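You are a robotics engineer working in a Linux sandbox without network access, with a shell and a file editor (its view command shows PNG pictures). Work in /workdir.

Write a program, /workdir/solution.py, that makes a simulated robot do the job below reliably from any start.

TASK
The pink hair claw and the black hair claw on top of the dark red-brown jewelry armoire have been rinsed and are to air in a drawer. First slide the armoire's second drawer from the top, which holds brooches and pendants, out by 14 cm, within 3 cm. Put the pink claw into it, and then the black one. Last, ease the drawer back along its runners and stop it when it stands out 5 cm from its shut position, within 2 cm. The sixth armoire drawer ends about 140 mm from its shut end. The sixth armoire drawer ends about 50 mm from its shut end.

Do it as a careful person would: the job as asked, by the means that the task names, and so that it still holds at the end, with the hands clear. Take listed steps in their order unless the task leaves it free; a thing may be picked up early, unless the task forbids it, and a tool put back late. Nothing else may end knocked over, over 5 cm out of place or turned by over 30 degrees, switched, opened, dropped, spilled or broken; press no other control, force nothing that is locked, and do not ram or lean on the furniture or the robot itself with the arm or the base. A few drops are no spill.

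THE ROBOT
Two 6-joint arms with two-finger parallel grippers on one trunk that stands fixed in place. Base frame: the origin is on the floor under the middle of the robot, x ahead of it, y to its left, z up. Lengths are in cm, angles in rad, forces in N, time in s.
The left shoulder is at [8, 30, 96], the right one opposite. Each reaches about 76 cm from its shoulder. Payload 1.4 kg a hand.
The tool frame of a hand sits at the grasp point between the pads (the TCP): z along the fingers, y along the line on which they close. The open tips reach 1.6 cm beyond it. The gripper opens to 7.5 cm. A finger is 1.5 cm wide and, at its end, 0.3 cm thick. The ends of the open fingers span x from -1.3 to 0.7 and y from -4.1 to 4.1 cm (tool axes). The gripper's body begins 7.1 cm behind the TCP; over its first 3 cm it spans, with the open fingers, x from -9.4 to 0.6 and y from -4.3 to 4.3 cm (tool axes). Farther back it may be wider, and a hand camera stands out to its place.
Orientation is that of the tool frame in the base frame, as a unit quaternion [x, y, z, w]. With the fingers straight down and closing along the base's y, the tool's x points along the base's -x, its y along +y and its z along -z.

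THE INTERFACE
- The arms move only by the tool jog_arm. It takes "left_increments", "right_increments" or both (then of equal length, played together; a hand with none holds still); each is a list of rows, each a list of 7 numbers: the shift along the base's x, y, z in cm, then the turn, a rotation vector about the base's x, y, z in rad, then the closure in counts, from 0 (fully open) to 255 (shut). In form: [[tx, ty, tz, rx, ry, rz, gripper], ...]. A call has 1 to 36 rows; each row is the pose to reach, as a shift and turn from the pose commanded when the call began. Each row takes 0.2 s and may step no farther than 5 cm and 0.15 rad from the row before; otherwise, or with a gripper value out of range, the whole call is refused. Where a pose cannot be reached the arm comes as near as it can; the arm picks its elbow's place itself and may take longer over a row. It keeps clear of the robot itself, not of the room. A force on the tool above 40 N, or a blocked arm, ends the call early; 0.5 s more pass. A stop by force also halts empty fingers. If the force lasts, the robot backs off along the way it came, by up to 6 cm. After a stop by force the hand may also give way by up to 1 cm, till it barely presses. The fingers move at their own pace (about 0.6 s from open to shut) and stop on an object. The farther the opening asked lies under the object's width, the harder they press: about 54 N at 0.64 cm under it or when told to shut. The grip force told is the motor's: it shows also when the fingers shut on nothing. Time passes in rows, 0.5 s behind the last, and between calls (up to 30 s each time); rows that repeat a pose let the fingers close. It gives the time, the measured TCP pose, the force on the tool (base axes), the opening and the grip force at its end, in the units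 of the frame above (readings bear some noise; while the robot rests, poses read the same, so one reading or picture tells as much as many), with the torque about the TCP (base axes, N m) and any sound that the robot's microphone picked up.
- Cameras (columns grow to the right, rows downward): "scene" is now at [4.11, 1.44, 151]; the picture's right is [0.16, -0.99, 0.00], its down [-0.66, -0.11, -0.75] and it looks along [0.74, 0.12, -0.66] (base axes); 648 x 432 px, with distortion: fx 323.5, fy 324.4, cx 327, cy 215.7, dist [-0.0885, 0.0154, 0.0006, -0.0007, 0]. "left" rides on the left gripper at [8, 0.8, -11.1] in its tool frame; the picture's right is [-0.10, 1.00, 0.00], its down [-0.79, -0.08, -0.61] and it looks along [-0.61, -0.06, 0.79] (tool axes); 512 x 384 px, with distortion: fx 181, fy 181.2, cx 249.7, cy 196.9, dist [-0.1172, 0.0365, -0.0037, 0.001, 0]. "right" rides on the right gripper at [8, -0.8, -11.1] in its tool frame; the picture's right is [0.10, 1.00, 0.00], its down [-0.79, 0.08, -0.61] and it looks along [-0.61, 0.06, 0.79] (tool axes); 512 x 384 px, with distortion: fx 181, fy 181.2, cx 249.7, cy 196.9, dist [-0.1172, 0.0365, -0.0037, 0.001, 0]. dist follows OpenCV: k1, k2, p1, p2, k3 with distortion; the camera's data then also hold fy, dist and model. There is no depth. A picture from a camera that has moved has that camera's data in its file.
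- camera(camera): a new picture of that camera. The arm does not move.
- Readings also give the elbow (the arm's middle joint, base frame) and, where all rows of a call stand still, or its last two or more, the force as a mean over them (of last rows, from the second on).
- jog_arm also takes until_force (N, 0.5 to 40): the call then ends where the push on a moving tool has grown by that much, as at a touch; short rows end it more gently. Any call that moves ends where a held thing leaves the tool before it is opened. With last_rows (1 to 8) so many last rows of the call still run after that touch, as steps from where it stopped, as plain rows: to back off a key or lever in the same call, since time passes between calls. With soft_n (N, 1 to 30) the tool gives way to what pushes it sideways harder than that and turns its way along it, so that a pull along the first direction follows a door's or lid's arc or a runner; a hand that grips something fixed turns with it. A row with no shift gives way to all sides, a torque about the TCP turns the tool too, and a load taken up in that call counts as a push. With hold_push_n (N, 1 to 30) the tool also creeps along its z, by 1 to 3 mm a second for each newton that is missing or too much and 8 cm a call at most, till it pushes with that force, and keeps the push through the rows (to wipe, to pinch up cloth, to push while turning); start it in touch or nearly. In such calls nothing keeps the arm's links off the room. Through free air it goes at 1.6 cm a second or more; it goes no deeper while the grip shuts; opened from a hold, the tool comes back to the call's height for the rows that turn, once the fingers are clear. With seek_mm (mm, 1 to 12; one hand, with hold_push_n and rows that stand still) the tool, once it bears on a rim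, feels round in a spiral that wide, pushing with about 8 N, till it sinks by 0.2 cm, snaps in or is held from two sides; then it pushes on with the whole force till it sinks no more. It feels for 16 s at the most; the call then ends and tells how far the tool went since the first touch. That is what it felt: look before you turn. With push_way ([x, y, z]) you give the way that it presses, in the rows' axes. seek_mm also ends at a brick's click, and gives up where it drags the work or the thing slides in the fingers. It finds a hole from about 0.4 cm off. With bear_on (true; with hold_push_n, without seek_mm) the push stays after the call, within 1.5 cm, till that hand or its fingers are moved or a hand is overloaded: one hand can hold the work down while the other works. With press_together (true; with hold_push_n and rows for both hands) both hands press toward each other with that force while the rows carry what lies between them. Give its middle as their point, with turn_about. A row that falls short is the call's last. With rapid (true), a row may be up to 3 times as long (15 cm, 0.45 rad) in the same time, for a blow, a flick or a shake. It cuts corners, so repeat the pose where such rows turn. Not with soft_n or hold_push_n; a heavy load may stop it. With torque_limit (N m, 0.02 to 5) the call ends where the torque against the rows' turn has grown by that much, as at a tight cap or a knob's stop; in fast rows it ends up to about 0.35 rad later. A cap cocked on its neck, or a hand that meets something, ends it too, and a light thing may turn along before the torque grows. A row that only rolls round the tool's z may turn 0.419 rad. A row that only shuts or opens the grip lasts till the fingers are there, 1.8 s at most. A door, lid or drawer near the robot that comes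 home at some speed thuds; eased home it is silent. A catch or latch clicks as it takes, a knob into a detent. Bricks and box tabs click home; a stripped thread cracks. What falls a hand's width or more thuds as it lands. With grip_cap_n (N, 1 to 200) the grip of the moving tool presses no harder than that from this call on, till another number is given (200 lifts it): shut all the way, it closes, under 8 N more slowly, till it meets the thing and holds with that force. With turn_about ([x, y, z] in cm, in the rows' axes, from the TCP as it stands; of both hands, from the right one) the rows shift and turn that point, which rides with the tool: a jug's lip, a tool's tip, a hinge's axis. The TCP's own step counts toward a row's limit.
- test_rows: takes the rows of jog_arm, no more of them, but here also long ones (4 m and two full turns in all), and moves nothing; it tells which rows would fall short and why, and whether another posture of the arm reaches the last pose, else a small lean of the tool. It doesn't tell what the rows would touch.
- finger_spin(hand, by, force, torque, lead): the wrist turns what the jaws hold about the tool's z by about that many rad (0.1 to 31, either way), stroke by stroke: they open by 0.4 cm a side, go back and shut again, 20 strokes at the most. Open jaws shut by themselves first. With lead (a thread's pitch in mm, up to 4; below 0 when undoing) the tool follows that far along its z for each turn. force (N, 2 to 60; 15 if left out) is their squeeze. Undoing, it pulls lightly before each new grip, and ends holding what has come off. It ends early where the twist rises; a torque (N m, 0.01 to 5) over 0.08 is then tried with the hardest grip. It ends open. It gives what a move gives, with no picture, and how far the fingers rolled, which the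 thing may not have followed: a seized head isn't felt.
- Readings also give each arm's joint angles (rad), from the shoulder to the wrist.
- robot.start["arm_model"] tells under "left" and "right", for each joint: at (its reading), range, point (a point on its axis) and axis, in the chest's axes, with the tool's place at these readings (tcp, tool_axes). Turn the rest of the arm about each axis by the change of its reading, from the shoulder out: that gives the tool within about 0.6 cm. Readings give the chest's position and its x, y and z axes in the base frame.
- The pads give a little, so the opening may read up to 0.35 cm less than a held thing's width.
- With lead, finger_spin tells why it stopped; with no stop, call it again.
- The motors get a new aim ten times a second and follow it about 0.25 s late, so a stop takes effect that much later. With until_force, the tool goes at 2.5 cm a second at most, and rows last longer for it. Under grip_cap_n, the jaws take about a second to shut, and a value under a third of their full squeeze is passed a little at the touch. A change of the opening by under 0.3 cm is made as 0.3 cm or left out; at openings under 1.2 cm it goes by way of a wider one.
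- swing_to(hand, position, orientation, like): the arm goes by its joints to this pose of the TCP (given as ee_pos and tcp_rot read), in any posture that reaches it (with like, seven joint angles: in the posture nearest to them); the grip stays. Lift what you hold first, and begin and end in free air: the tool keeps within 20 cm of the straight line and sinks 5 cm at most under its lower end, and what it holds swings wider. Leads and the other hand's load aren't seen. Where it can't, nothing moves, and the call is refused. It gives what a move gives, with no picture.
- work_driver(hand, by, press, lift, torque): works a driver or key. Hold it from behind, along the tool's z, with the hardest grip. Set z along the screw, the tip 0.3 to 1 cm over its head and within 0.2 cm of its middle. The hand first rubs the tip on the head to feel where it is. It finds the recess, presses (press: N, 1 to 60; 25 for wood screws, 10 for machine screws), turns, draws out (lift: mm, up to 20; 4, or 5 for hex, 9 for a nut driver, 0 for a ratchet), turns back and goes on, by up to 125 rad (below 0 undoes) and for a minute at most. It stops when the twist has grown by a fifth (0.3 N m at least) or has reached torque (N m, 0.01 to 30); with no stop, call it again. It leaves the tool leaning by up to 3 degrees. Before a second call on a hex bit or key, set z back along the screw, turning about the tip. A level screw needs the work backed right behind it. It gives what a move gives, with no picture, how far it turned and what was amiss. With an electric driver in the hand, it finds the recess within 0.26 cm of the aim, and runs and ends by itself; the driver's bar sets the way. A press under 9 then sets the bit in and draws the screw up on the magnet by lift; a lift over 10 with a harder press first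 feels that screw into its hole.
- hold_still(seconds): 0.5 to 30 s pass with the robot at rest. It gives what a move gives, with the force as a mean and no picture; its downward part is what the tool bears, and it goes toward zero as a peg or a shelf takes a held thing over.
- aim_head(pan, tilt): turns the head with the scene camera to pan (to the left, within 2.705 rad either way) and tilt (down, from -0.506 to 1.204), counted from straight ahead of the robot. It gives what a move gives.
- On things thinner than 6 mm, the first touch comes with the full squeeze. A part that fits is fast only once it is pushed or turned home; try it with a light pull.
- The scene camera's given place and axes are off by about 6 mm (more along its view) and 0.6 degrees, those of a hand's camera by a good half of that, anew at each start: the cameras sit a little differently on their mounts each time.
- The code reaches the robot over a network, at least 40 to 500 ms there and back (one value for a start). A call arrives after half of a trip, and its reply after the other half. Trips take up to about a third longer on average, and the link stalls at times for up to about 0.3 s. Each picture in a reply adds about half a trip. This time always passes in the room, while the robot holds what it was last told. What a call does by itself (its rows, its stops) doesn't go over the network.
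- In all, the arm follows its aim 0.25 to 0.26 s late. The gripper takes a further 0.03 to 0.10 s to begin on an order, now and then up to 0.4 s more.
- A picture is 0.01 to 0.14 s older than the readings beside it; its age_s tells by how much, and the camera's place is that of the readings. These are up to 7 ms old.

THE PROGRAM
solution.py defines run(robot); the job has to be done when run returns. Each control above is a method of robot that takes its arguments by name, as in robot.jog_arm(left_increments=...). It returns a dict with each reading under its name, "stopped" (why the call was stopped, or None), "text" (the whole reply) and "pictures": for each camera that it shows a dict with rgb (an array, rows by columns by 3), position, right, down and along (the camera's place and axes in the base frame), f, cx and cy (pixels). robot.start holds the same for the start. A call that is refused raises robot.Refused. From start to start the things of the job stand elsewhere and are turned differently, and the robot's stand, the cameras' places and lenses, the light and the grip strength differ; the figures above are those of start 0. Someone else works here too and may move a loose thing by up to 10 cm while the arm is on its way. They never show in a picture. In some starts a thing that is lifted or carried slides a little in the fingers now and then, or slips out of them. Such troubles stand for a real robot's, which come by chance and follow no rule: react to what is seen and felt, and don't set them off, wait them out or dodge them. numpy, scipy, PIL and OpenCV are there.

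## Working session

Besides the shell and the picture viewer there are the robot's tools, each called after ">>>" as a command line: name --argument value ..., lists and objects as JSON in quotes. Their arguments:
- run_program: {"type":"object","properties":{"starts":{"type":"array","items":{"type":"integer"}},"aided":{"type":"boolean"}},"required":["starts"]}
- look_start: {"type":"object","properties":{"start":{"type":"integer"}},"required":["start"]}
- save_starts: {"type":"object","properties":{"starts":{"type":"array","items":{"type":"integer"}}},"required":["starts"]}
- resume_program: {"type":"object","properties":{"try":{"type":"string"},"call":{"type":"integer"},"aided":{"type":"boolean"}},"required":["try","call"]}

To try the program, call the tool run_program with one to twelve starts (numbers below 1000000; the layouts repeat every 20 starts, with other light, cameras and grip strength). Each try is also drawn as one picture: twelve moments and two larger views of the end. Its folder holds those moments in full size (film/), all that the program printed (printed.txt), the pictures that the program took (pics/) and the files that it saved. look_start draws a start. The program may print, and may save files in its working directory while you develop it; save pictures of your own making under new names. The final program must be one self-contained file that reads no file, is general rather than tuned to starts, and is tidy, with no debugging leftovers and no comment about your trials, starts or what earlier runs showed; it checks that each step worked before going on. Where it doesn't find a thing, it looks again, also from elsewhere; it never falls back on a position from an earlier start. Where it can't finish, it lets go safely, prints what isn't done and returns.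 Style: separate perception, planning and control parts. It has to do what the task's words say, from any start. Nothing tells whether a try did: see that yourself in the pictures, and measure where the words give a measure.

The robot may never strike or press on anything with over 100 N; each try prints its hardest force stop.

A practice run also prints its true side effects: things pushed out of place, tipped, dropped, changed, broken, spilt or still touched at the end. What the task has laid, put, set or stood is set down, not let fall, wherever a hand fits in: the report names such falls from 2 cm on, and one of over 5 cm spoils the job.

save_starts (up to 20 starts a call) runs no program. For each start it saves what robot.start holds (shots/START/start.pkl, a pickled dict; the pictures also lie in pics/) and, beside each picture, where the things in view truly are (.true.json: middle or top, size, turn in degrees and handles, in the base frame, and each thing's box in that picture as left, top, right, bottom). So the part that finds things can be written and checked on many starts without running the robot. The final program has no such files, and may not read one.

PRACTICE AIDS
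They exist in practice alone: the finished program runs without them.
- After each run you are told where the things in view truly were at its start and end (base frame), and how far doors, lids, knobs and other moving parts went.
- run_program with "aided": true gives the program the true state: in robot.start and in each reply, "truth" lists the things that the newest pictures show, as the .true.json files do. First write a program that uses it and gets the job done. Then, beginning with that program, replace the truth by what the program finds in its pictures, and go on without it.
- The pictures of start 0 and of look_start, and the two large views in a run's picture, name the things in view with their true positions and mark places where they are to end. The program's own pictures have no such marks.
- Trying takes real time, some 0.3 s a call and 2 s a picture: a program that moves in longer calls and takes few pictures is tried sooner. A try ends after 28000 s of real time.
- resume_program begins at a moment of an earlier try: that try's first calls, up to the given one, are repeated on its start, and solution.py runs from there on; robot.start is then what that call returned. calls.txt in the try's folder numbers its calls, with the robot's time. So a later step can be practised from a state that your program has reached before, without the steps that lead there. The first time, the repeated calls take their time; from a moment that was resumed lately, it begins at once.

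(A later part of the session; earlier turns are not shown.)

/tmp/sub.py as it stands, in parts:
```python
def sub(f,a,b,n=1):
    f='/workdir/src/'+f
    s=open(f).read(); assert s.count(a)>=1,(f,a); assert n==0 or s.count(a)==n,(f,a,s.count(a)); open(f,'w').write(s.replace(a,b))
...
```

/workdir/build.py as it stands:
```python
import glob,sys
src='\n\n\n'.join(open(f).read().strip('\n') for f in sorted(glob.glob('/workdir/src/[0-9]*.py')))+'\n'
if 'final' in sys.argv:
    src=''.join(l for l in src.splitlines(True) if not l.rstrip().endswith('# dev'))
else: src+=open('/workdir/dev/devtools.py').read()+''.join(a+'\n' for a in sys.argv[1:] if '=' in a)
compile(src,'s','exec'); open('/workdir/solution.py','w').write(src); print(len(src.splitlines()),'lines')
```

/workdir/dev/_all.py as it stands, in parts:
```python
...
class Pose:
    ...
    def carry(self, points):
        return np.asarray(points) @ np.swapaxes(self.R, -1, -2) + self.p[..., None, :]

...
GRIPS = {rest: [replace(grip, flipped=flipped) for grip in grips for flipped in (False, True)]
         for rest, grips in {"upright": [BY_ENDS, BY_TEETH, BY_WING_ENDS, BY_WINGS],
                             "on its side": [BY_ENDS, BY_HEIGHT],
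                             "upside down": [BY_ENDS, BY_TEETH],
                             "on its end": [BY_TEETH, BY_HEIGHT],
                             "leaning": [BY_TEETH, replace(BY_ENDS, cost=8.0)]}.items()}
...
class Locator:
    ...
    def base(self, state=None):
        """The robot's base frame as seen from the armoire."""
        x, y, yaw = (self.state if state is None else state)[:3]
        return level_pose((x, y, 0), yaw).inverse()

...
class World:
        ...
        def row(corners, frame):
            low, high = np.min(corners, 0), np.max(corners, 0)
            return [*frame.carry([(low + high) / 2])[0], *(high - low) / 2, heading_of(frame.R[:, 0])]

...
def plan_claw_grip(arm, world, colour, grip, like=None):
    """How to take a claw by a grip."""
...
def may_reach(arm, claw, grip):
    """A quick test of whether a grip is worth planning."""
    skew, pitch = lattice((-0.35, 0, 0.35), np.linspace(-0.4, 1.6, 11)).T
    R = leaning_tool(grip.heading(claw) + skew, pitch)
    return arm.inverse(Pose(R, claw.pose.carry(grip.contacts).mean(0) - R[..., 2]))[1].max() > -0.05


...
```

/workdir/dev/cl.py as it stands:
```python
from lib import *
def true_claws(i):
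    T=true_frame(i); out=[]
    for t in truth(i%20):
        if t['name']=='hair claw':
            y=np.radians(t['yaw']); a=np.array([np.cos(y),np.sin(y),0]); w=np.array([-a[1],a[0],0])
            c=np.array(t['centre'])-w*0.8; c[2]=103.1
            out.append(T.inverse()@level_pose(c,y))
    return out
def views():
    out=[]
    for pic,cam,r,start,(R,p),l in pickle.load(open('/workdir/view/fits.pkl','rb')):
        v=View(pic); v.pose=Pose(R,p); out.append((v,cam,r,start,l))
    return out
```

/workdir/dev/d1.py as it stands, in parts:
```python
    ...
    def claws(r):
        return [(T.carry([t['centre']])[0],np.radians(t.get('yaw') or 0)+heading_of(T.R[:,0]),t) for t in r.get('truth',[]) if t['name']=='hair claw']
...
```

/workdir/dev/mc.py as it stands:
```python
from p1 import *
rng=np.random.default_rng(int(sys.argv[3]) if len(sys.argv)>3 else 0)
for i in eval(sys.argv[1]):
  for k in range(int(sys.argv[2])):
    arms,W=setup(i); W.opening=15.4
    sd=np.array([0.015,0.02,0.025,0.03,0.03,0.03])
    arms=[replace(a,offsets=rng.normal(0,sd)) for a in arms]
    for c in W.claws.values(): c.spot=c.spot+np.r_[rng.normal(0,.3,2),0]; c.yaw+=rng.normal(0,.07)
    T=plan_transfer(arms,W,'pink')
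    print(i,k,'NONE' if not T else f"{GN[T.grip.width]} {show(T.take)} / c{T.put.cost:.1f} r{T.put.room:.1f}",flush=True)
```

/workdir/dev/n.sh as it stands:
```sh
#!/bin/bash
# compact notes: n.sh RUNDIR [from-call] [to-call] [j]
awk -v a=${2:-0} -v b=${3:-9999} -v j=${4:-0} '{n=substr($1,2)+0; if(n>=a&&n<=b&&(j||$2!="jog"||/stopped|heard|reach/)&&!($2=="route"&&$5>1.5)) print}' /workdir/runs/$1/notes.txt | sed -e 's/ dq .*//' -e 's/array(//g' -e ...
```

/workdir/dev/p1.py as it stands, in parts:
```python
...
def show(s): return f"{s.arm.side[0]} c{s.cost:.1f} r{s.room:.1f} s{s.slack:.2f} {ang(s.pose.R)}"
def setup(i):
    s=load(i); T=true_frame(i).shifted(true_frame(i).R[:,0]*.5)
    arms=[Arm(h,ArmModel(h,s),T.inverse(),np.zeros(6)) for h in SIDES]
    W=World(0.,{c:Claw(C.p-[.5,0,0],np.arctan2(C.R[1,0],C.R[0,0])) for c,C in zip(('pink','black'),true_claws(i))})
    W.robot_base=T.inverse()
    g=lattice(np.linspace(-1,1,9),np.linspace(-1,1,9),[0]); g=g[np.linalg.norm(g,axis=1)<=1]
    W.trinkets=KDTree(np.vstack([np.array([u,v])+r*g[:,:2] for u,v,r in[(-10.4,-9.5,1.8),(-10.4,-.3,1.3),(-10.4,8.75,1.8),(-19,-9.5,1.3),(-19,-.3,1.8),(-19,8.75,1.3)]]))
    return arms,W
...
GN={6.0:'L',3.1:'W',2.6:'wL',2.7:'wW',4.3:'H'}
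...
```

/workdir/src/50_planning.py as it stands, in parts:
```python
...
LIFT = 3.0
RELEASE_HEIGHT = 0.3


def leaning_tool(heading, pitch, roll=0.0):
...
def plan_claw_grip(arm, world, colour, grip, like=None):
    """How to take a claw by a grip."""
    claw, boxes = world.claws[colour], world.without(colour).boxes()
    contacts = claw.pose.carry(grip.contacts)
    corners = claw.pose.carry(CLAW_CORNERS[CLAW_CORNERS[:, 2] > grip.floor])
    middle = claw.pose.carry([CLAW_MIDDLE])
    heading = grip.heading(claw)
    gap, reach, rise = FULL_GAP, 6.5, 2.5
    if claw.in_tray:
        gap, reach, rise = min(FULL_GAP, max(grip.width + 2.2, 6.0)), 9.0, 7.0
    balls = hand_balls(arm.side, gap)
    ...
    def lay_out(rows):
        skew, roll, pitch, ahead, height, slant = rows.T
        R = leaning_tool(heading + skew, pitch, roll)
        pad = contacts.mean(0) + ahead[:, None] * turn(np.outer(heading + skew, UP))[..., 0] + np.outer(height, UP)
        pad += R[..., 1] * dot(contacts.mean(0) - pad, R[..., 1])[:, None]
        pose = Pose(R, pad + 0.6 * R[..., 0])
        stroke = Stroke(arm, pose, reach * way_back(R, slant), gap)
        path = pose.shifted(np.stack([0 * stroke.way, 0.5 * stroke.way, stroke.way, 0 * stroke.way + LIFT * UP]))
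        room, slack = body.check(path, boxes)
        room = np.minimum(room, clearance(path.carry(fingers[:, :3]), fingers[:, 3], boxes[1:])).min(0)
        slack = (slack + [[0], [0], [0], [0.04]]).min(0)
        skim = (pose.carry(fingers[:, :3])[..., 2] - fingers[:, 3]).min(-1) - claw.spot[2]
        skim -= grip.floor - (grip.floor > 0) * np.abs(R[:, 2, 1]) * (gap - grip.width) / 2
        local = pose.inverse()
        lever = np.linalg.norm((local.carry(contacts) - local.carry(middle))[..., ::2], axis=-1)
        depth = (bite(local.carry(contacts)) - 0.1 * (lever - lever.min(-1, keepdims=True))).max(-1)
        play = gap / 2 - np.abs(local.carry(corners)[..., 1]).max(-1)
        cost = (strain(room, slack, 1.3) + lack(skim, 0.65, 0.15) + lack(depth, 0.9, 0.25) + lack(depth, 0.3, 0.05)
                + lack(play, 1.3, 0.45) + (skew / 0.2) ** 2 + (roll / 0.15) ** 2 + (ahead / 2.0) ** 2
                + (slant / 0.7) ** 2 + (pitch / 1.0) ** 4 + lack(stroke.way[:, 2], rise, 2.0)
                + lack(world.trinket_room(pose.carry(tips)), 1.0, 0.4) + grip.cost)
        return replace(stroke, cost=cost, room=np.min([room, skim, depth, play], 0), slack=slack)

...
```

```bash
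cd /workdir/dev; export OMP_NUM_THREADS=1 OPENBLAS_NUM_THREADS=1; cat > mc2.py <<'E'
from p1 import *
rng=np.random.default_rng(0)
i=9
for k in range(28):
    arms,W=setup(i); W.opening=15.4
    sd=np.array([0.015,0.02,0.025,0.03,0.03,0.03])
    arms=[replace(a,offsets=rng.normal(0,sd)) for a in arms]
    for c in W.claws.values(): c.spot=c.spot+np.r_[rng.normal(0,.3,2),0]; c.yaw+=rng.normal(0,.07)
    if k not in (0,25,27,8): continue
    print(k,{c:(v.spot.round(1),round(np.degrees(v.yaw))) for c,v in W.claws.items()}, [a.base.carry([a.model.shoulder])[0].round(0) for a in arms])
    for a in arms:
        for g in GRIPS['upright']:
            if may_reach(a,W.claws['pink'],g):
                t=plan_claw_grip(a,W,'pink',g); t2=plan_claw_grip(a,replace(W,claws={'pink':W.claws['pink']}),'pink',g)
                print('  ',GN[g.width],g.flipped,show(t),t.row.round(2),'| alone',show(t2))
E
python3 mc2.py; ./n.sh 025_start1529 2>/dev/null | sed -n 1,200p | grep -n -E "option|take|refined|found" | cut -c1-220
```

```text
0 {'pink': (array([-14.3, -11.8, 103.1]), -175), 'black': (array([ -7.5,  -2.5, 103.1]), 136)} [array([70., -3., 96.]), array([30., 42., 96.])]
   L False r c389.7 r-0.7 s-0.05 p66 az-121 y-26 [-0.42 -0.45  1.11 -1.7   1.83 -0.28] | alone r c390.0 r-0.7 s-0.05 p66 az-121 y-26
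   W True r c34.0 r-0.0 s0.03 p84 az-170 y-5 [ 0.1  -0.08  1.47 -2.22  0.61 -0.31] | alone r c11.8 r0.5 s0.09 p81 az-166 y0
   wL False r c113.1 r-0.2 s-0.00 p69 az-121 y-26 [-0.45 -0.45  1.17 -1.95  1.37 -0.01] | alone r c113.1 r-0.2 s-0.00 p69 az-121 y-26
   wW True r c39.1 r0.1 s0.05 p80 az-162 y19 [ 0.17  0.33  1.39 -1.71  0.7  -0.4 ] | alone r c35.8 r0.2 s0.06 p81 az-163 y19
8 {'pink': (array([-13.5, -11.8, 103.1]), -175), 'black': (array([ -8. ,  -2.2, 103.1]), 136)} [array([70., -3., 96.]), array([30., 42., 96.])]
   L False r c294.6 r-0.6 s-0.04 p66 az-121 y-26 [-0.4  -0.45  1.09 -1.64  1.76 -0.05] | alone r c294.7 r-0.6 s-0.04 p66 az-121 y-26
   W True r c17.7 r0.2 s0.06 p88 az-176 y-0 [-0.02 -0.    1.54 -3.    0.22 -0.3 ] | alone r c8.8 r0.6 s0.10 p81 az-166 y0
   wL False r c75.7 r-0.0 s0.01 p69 az-120 y-26 [-0.43 -0.45  1.15 -1.9   1.31 -0.08] | alone r c75.7 r-0.0 s0.01 p69 az-120 y-26
   wW True r c30.5 r0.2 s0.06 p85 az-169 y13 [ 0.08  0.22  1.48 -1.78  0.58 -0.28] | alone r c27.2 r0.4 s0.07 p80 az-161 y13
25 {'pink': (array([-13.9, -11.4, 103.1]), -166), 'black': (array([ -7.1,  -2.5, 103.1]), 136)} [array([70., -3., 96.]), array([30., 42., 96.])]
   L False r c306.4 r-0.6 s-0.04 p66 az-121 y-26 [-0.56 -0.45  1.09 -1.6   1.72 -0.29] | alone r c305.7 r-0.6 s-0.04 p66 az-121 y-26
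   W True r c35.7 r-0.0 s0.03 p88 az-173 y-9 [-0.12 -0.16  1.54 -1.94  0.71 -0.3 ] | alone r c9.1 r0.5 s0.11 p78 az-163 y0
   wL False r c85.8 r-0.1 s0.01 p69 az-120 y-26 [-0.58 -0.45  1.15 -1.84  1.26 -0.07] | alone r c85.8 r-0.1 s0.01 p68 az-120 y-26
   wW True r c39.9 r0.1 s0.04 p80 az-163 y17 [-0.01  0.31  1.38 -1.25  0.67 -0.49] | alone r c28.9 r0.3 s0.07 p80 az-162 y14
27 {'pink': (array([-14. , -11.7, 103.1]), -165), 'black': (array([ -7.1,  -2.8, 103.1]), 134)} [array([70., -3., 96.]), array([30., 42., 96.])]
   L False r c349.8 r-0.7 s-0.05 p66 az-121 y-26 [-0.59 -0.45  1.1  -1.62  1.76 -0.01] | alone r c349.9 r-0.7 s-0.04 p66 az-121 y-26
   W True r c44.8 r-0.1 s0.03 p88 az-173 y-8 [-0.13 -0.14  1.54 -1.96  0.72 -0.38] | alone r c9.7 r0.5 s0.10 p81 az-165 y0
   wL False r c103.7 r-0.1 s-0.00 p69 az-120 y-26 [-0.6  -0.45  1.16 -1.85  1.29 -0.04] | alone r c103.8 r-0.1 s-0.00 p69 az-120 y-26
   wW True r c37.5 r0.0 s0.03 p79 az-161 y9 [ 0.03  0.16  1.38 -1.8   0.8  -0.23] | alone r c30.7 r0.3 s0.07 p80 az-161 y16
8:[4] found pink [([-13.5, -11.8, 103.1]), 3.3, 'upright', 0.89, 1.0), ([-26.1, -13.5, 103.1]), 3.52, 'upright', 0.09, 1.0)]
11:[4] found black [([ -7. , -2.3, 103.1]), 2.58, 'upright', 0.8, 1.0), ([-33.1, -16.8, 103.1]), 3.54, 'upright', 0.23, 0.65)]
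22:[24] found pink [([-13.4, -11.7, 103.1]), 3.27, 'upright', 0.87, 1.0), ([-26.7, -13.6, 103.1]), 3.54, 'upright', 0.11, 1.0)]
25:[24] found black [([ -7. , -2.2, 103.1]), 2.6, 'upright', 0.79, 1.0), ([-33.1, -16.6, 103.1]), 3.54, 'upright', 0.19, 0.66)]
26:[24] option 1 True 3.10 r c14.2 r0.2 s0.08 p88 az-171 y0 at[-11.7 -11.5 104.2] r c9.6 r1.1 s0.80 p56 az-105 y-11 at[ 2.6 6. 87.7]
28:[27] refined [-0.27 0.21 0.24] 4.23 -0.03 1.00
32:[29] found pink [([-13.3, -11.7, 103.1]), 3.3, 'upright', 0.88, 1.0), ([-26.7, -13.6, 103.1]), 3.54, 'upright', 0.13, 1.0)]
35:[29] found black [([ -7.1, -2.3, 103.1]), 2.58, 'upright', 0.79, 1.0), ([-32.8, -16.6, 103.1]), 0.62, 'upright', 0.2, 0.68)]
36:[29] option 1 True 3.10 r c14.8 r0.2 s0.07 p88 az-172 y0 at[-11.8 -11.4 104.2] r c9.9 r1.1 s0.80 p56 az-105 y-12 at[ 2.6 6. 87.7]
38:[32] refined [-0.2 0.1 0.11] 1.84 -0.18 1.00
39:[32] take r c14.8 r0.2 s0.07 p88 az-172 y0 at[-11.8 -11.5 104.3]
41:[34] refined [-0.07 -0.08 -0.08] -0.18 -0.64 1.00
44:[39] refined [-0.04 -0.08 0.02] 0.07 -0.67 1.00
53:[54] found pink [([ 2.2, 4.3, 84.1]), 1.73, 'upright', 0.92, 1.0)]
57:[56] found black [([ -7.5, -1.1, 103.1]), 2.14, 'upright', 0.79, 1.0), ([-33. , -16.7, 103.1]), 3.54, 'upright', 0.24, 0.66)]
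58:[56] option 0 False 6.00 r c2.1 r0.6 s0.12 p50 az-147 y-0 at[ -6.8 -0.7 105.1] r c13.1 r0.6 s0.91 p34 az-147 y13 at[ 6.1 6.2 87.2]
60:[59] refined [-0.14 0.23 0.04] 1.07 0.77 1.00
61:[59] take r c2.1 r0.6 s0.12 p50 az-146 y-0 at[ -7. -0.5 105.1]
63:[61] refined [ 0.04 -0.06 -0.03] 1.74 0.64 1.00
65:[65] refined [ 0.04 -0.06 -0.09] -1.08 0.62 1.00
74:[82] found pink [([ 1.4, 4. , 84.1]), 1.91, 'upright', 0.97, 1.0)]
76:[82] found black [([ 5.2, 5.2, 84.1]), 1.94, 'upright', 0.76, 1.0)]
```

```bash
cd /workdir/dev; export OMP_NUM_THREADS=1 OPENBLAS_NUM_THREADS=1; python3 - <<'E'
from sub import *
sub('50_planning.py','''    """How to take a claw by a grip."""
''','''    """How to take a claw by a grip.  Where there is no other way, the hand may graze what stands near."""
''')
sub('50_planning.py','room=np.min([room, skim, depth, play], 0)','room=np.min([room + GRAZE, skim, depth, play], 0)')
sub('50_planning.py','''RELEASE_HEIGHT = 0.3
''','''RELEASE_HEIGHT = 0.3
GRAZE = 0.35
''')
E
cd ..; python3 build.py; cd dev; (python3 mc.py "[9]" 30 > /tmp/a.txt & python3 mc.py "[9]" 30 5 > /tmp/b.txt; wait); cat /tmp/a.txt /tmp/b.txt | awk '{print $3}' | sort | uniq -c; sort -t c -k2 -n /tmp/a.txt /tmp/b.txt | tail -6
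```

```text
1820 lines
     39 W
     21 wW
9 25 W r c35.7 r0.3 s0.03 p88 az-173 y-9 / c7.5 r0.7
9 16 W r c36.4 r0.3 s0.03 p88 az-173 y-9 / c7.3 r1.2
9 13 wW r c36.5 r0.3 s0.03 p77 az-157 y9 / c2.1 r1.4
9 1 wW r c36.6 r0.4 s0.03 p78 az-160 y11 / c2.9 r1.4
9 27 wW r c37.5 r0.4 s0.03 p79 az-161 y9 / c2.9 r1.4
9 23 wW r c44.1 r0.3 s0.03 p80 az-164 y19 / c3.7 r1.3
```

>>> run_program --starts '[1609,1629,1644,1657]' --aided true

```text
start 1609: the program ran to its end; ended at 338 s after 117 calls; force stops 0; side effects: armoire drawer6 is still touched; hair claw was let fall 3 cm into its place; picture: runs/026_start1609/film.png
truly, at the start (base frame, cm): sixth armoire drawer middle [67.2, -26.8, 86.4], slid to 0.0 (shut 0.0, open 20.0); hair claw middle [75.0, -17.2, 105.2], turned -31.0 degrees; hair claw middle [64.4, -20.8, 105.2], turned -84.0 degrees; scrunchie middle [52.4, 34.6, 73.6]; round hairbrush middle [65.7, 30.7, 79.2], turned -135.0 degrees; witch hazel bottle cap middle [65.6, 37.3, 82.2], turned -105.0 degrees; face wash tube middle [65.4, 23.3, 81.7], turned -105.0 degrees; witch hazel bottle middle [65.6, 37.3, 77.5], turned -105.0 degrees; shower caddy middle [70.2, 29.0, 80.7], turned -93.0 degrees; blue lotion bottle pump middle [75.0, 29.2, 86.8], slid to -0.0 (shut 0.0, open 1.2); green bubble bath bottle flip top middle [74.6, 21.8, 83.0], turned to -0.0 degrees (shut 0.0, open 150.0); micellar water bottle cap middle [75.6, 36.2, 83.6], turned -105.0 degrees; black hair claw jaw middle [62.7, -20.9, 104.4], turned to -0.0 degrees (shut 0.0, open 45.0); lotion bottle middle [75.0, 28.8, 78.3], turned -93.0 degrees; bubble bath bottle middle [74.6, 21.8, 77.5], turned -93.0 degrees; top armoire drawer middle [68.0,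 -27.5, 93.9], slid to 0.0 (shut 0.0, open 20.0)
truly, at the end (base frame, cm): sixth armoire drawer middle [55.5, -16.7, 86.4], slid to 15.4 (shut 0.0, open 20.0); hair claw middle [66.6, -9.4, 87.1], turned -150.0 degrees; sixth armoire drawer tray top [59.8, -20.3, 84.1], turned -131.0 degrees; hair claw middle [64.4, -22.3, 105.2], turned -97.0 degrees; pink hair claw jaw middle [65.6, -11.0, 87.1], turned to -0.0 degrees (shut 0.0, open 45.0); brooch middle [59.4, -7.7, 84.5], turned 96.0 degrees; pendant middle [65.6, -13.8, 84.5], turned -122.0 degrees; pendant middle [53.7, -14.5, 84.5], turned 154.0 degrees; brooch middle [59.7, -20.2, 84.5], turned 137.0 degrees; brooch middle [71.8, -19.0, 84.5], turned 176.0 degrees; pendant middle [66.0, -26.0, 84.5], turned 53.0 degrees; black hair claw jaw middle [62.7, -22.1, 104.4], turned to -0.0 degrees (shut 0.0, open 45.0); top armoire drawer middle [68.0, -27.5, 93.9], slid to 0.0 (shut 0.0, open 20.0); brooch middle [47.5, -21.6, 84.5], turned 91.0 degrees; fifth armoire drawer middle [67.1, -26.7, 77.0], slid to 0.0 (shut 0.0, open 20.0); armoire lid middle [71.4, -30.7, 102.2], turned to -0.0 degrees (shut 0.0, open 88.0)
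truly, parts that move: sixth armoire drawer slides from 0 (shut) to 200 (open) mm: 0 at the start, 0 to 171.1 on the way, 154 at the end; blue lotion bottle pump slides from 0 (shut) to 12 (open) mm: -0 at the start, -0 to -0 on the way, -0 at the end; green bubble bath bottle flip top turns from 0 (shut) to 150 (open) degrees: -0 at the start, -0 to -0 on the way, -0 at the end; black hair claw jaw turns from 0 (shut) to 45 (open) degrees: -0 at the start, -0 to -0 on the way, -0 at the end; top armoire drawer slides from 0 (shut) to 200 (open) mm: 0 at the start, 0 to 0 on the way, 0 at the end; fifth armoire drawer slides from 0 (shut) to 200 (open) mm: 0 at the start, 0 to 0 on the way, 0 at the end; fourth armoire drawer slides from 0 (shut) to 200 (open) mm: 0 at the start, 0 to 0 on the way, 0 at the end; armoire lid turns from 0 (shut) to 88 (open) degrees: -0 at the start, -0 to -0 on the way, -0 at the end
Stopped, as there is no free way for the arm. Not done: put the pink claw into the drawer; put the black claw into the drawer; ease the drawer back.
calls 117 wall 677

start 1629: the program ran to its end; ended at 328 s after 111 calls; force stops 0; side effects: none; picture: runs/026_start1629/film.png
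truly, at the start (base frame, cm): sixth armoire drawer middle [67.2, -26.8, 86.4], slid to 0.0 (shut 0.0, open 20.0); hair claw middle [75.0, -17.2, 105.2], turned -31.0 degrees; hair claw middle [64.4, -20.8, 105.2], turned -84.0 degrees; scrunchie middle [52.4, 34.6, 73.6]; round hairbrush middle [65.7, 30.7, 79.2], turned -135.0 degrees; witch hazel bottle cap middle [65.6, 37.3, 82.2], turned -105.0 degrees; face wash tube middle [65.4, 23.3, 81.7], turned -105.0 degrees; witch hazel bottle middle [65.6, 37.3, 77.5], turned -105.0 degrees; shower caddy middle [70.2, 29.0, 80.7], turned -93.0 degrees; blue lotion bottle pump middle [75.0, 29.2, 86.8], slid to -0.0 (shut 0.0, open 1.2); green bubble bath bottle flip top middle [74.6, 21.8, 83.0], turned to -0.0 degrees (shut 0.0, open 150.0); micellar water bottle cap middle [75.6, 36.2, 83.6], turned -105.0 degrees; black hair claw jaw middle [62.7, -20.9, 104.4], turned to -0.0 degrees (shut 0.0, open 45.0); lotion bottle middle [75.0, 28.8, 78.3], turned -93.0 degrees; bubble bath bottle middle [74.6, 21.8, 77.5], turned -93.0 degrees; top armoire drawer middle [68.0, -27.5, 93.9], slid to 0.0 (shut 0.0, open 20.0)
truly, at the end (base frame, cm): sixth armoire drawer middle [63.3, -23.4, 86.4], slid to 5.16 (shut 0.0, open 20.0); hair claw middle [59.2, -25.9, 86.6], turned 37.0 degrees; hair claw middle [67.5, -21.2, 86.2], turned -134.0 degrees; scrunchie middle [26.2, -70.4, 104.1]; scrunchie middle [19.6, -79.4, 103.6]; cologne bottle cap middle [68.2, -47.3, 116.6], turned -127.0 degrees
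truly, parts that move: sixth armoire drawer slides from 0 (shut) to 200 (open) mm: 0 at the start, 0 to 154.5 on the way, 51.6 at the end; blue lotion bottle pump slides from 0 (shut) to 12 (open) mm: -0 at the start, -0 to -0 on the way, -0 at the end; green bubble bath bottle flip top turns from 0 (shut) to 150 (open) degrees: -0 at the start, -0 to -0 on the way, -0 at the end; black hair claw jaw turns from 0 (shut) to 45 (open) degrees: -0 at the start, -0 to -0 on the way, -0 at the end; top armoire drawer slides from 0 (shut) to 200 (open) mm: 0 at the start, 0 to 0 on the way, 0 at the end; fifth armoire drawer slides from 0 (shut) to 200 (open) mm: 0 at the start, 0 to 0 on the way, 0 at the end; fourth armoire drawer slides from 0 (shut) to 200 (open) mm: 0 at the start, 0 to 0 on the way, 0 at the end; armoire lid turns from 0 (shut) to 88 (open) degrees: -0 at the start, -0 to -0 on the way, -0 at the end
calls 111 wall 636

start 1644: the program ran to its end; ended at 315 s after 90 calls; force stops 0; side effects: none; picture: runs/026_start1644/film.png
truly, at the start (base frame, cm): sixth armoire drawer middle [67.2, -33.9, 86.4], slid to 0.0 (shut 0.0, open 20.0); hair claw middle [69.6, -35.9, 105.2], turned 22.0 degrees; hair claw middle [61.6, -34.6, 105.2], turned -119.0 degrees; scrunchie middle [52.4, 27.5, 73.6]; witch hazel bottle cap middle [65.6, 30.2, 82.2], turned -105.0 degrees; round hairbrush middle [65.7, 23.6, 79.2], turned -135.0 degrees; witch hazel bottle middle [65.6, 30.2, 77.5], turned -105.0 degrees; face wash tube middle [65.4, 16.2, 81.7], turned -105.0 degrees; shower caddy middle [70.2, 21.9, 80.7], turned -93.0 degrees; black hair claw jaw middle [60.1, -33.8, 104.4], turned to -0.0 degrees (shut 0.0, open 45.0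); micellar water bottle cap middle [75.6, 29.2, 83.6], turned -105.0 degrees; blue lotion bottle pump middle [75.0, 22.1, 86.8], slid to -0.0 (shut 0.0, open 1.2); lotion bottle middle [75.0, 21.7, 78.3], turned -93.0 degrees; top armoire drawer middle [68.0, -34.5, 93.9], slid to 0.0 (shut 0.0, open 20.0); fifth armoire drawer middle [67.1, -33.8, 77.0], slid to 0.0 (shut 0.0, open 20.0); green bubble bath bottle flip top middle [74.6, 14.7, 83.0], turned to -0.0 degrees (shut 0.0, open 150.0)
truly, at the end (base frame, cm): sixth armoire drawer middle [63.4, -30.6, 86.4], slid to 5.02 (shut 0.0, open 20.0); hair claw middle [61.3, -33.6, 86.2], turned 36.0 degrees; hair claw middle [66.9, -27.9, 86.2], turned -141.0 degrees; scrunchie middle [26.2, -77.4, 104.1]
truly, parts that move: sixth armoire drawer slides from 0 (shut) to 200 (open) mm: 0 at the start, 0 to 152.9 on the way, 50.2 at the end; black hair claw jaw turns from 0 (shut) to 45 (open) degrees: -0 at the start, -0 to -0 on the way, -0 at the end; blue lotion bottle pump slides from 0 (shut) to 12 (open) mm: -0 at the start, -0 to -0 on the way, -0 at the end; top armoire drawer slides from 0 (shut) to 200 (open) mm: 0 at the start, 0 to 0 on the way, 0 at the end; fifth armoire drawer slides from 0 (shut) to 200 (open) mm: 0 at the start, 0 to 0 on the way, 0 at the end; green bubble bath bottle flip top turns from 0 (shut) to 150 (open) degrees: -0 at the start, -0 to -0 on the way, -0 at the end; fourth armoire drawer slides from 0 (shut) to 200 (open) mm: 0 at the start, 0 to 0 on the way, 0 at the end; pink hair claw jaw turns from 0 (shut) to 45 (open) degrees: -0 at the start, -0 to 45 on the way, -0 at the end
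calls 90 wall 586

start 1657: the program ran to its end; ended at 289 s after 92 calls; force stops 0; side effects: none; picture: runs/026_start1657/film.png
truly, at the start (base frame, cm): sixth armoire drawer middle [70.7, -23.3, 86.4], slid to 0.0 (shut 0.0, open 20.0); hair claw middle [72.4, -10.7, 105.2], turned -74.0 degrees; hair claw middle [61.5, -33.5, 105.2], turned -110.0 degrees; scrunchie middle [56.0, 38.1, 73.6]; face wash tube middle [68.9, 26.8, 81.7], turned -105.0 degrees; round hairbrush middle [69.2, 34.2, 79.2], turned -135.0 degrees; witch hazel bottle cap middle [69.2, 40.8, 82.2], turned -105.0 degrees; witch hazel bottle middle [69.2, 40.8, 77.5], turned -105.0 degrees; black hair claw jaw middle [59.9, -32.9, 104.4], turned to -0.0 degrees (shut 0.0, open 45.0); shower caddy middle [73.7, 32.6, 80.7], turned -93.0 degrees; glass dish middle [35.1, -61.0, 68.7], turned -135.0 degrees; deodorant stick middle [25.7, -65.1, 74.7], turned -143.0 degrees; blue lotion bottle pump middle [78.6, 32.7, 86.8], slid to -0.0 (shut 0.0, open 1.2); green bubble bath bottle flip top middle [78.1, 25.3, 83.0], turned to -0.0 degrees (shut 0.0, open 150.0); scrunchie middle [29.7, -66.8, 104.1]; bubble bath bottle middle [78.2, 25.3, 77.5], turned -93.0 degrees
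truly, at the end (base frame, cm): sixth armoire drawer middle [66.9, -19.9, 86.4], slid to 5.09 (shut 0.0, open 20.0); hair claw middle [69.4, -17.6, 86.3], turned -116.0 degrees; hair claw middle [62.7, -22.7, 86.6], turned -133.0 degrees; scrunchie middle [29.7, -66.8, 104.1]; scrunchie middle [23.1, -75.9, 103.6]; deodorant stick cap middle [25.7, -65.1, 82.1], turned -143.0 degrees; back scrubber middle [38.9, -79.2, 114.5], turned -125.0 degrees
truly, parts that move: sixth armoire drawer slides from 0 (shut) to 200 (open) mm: 0 at the start, 0 to 153.9 on the way, 50.9 at the end; black hair claw jaw turns from 0 (shut) to 45 (open) degrees: -0 at the start, -0 to -0 on the way, -0 at the end; blue lotion bottle pump slides from 0 (shut) to 12 (open) mm: -0 at the start, -0 to -0 on the way, -0 at the end; green bubble bath bottle flip top turns from 0 (shut) to 150 (open) degrees: -0 at the start, -0 to -0 on the way, -0 at the end; top armoire drawer slides from 0 (shut) to 200 (open) mm: 0 at the start, 0 to 0 on the way, 0 at the end; fifth armoire drawer slides from 0 (shut) to 200 (open) mm: 0 at the start, 0 to 0 on the way, 0 at the end; armoire side door turns from 0 (shut) to 95 (open) degrees: 0 at the start, 0 to 0 on the way, 0 at the end; pink hair claw jaw turns from 0 (shut) to 45 (open) degrees: -0 at the start, -0 to -0 on the way, -0 at the end
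calls 92 wall 585
```

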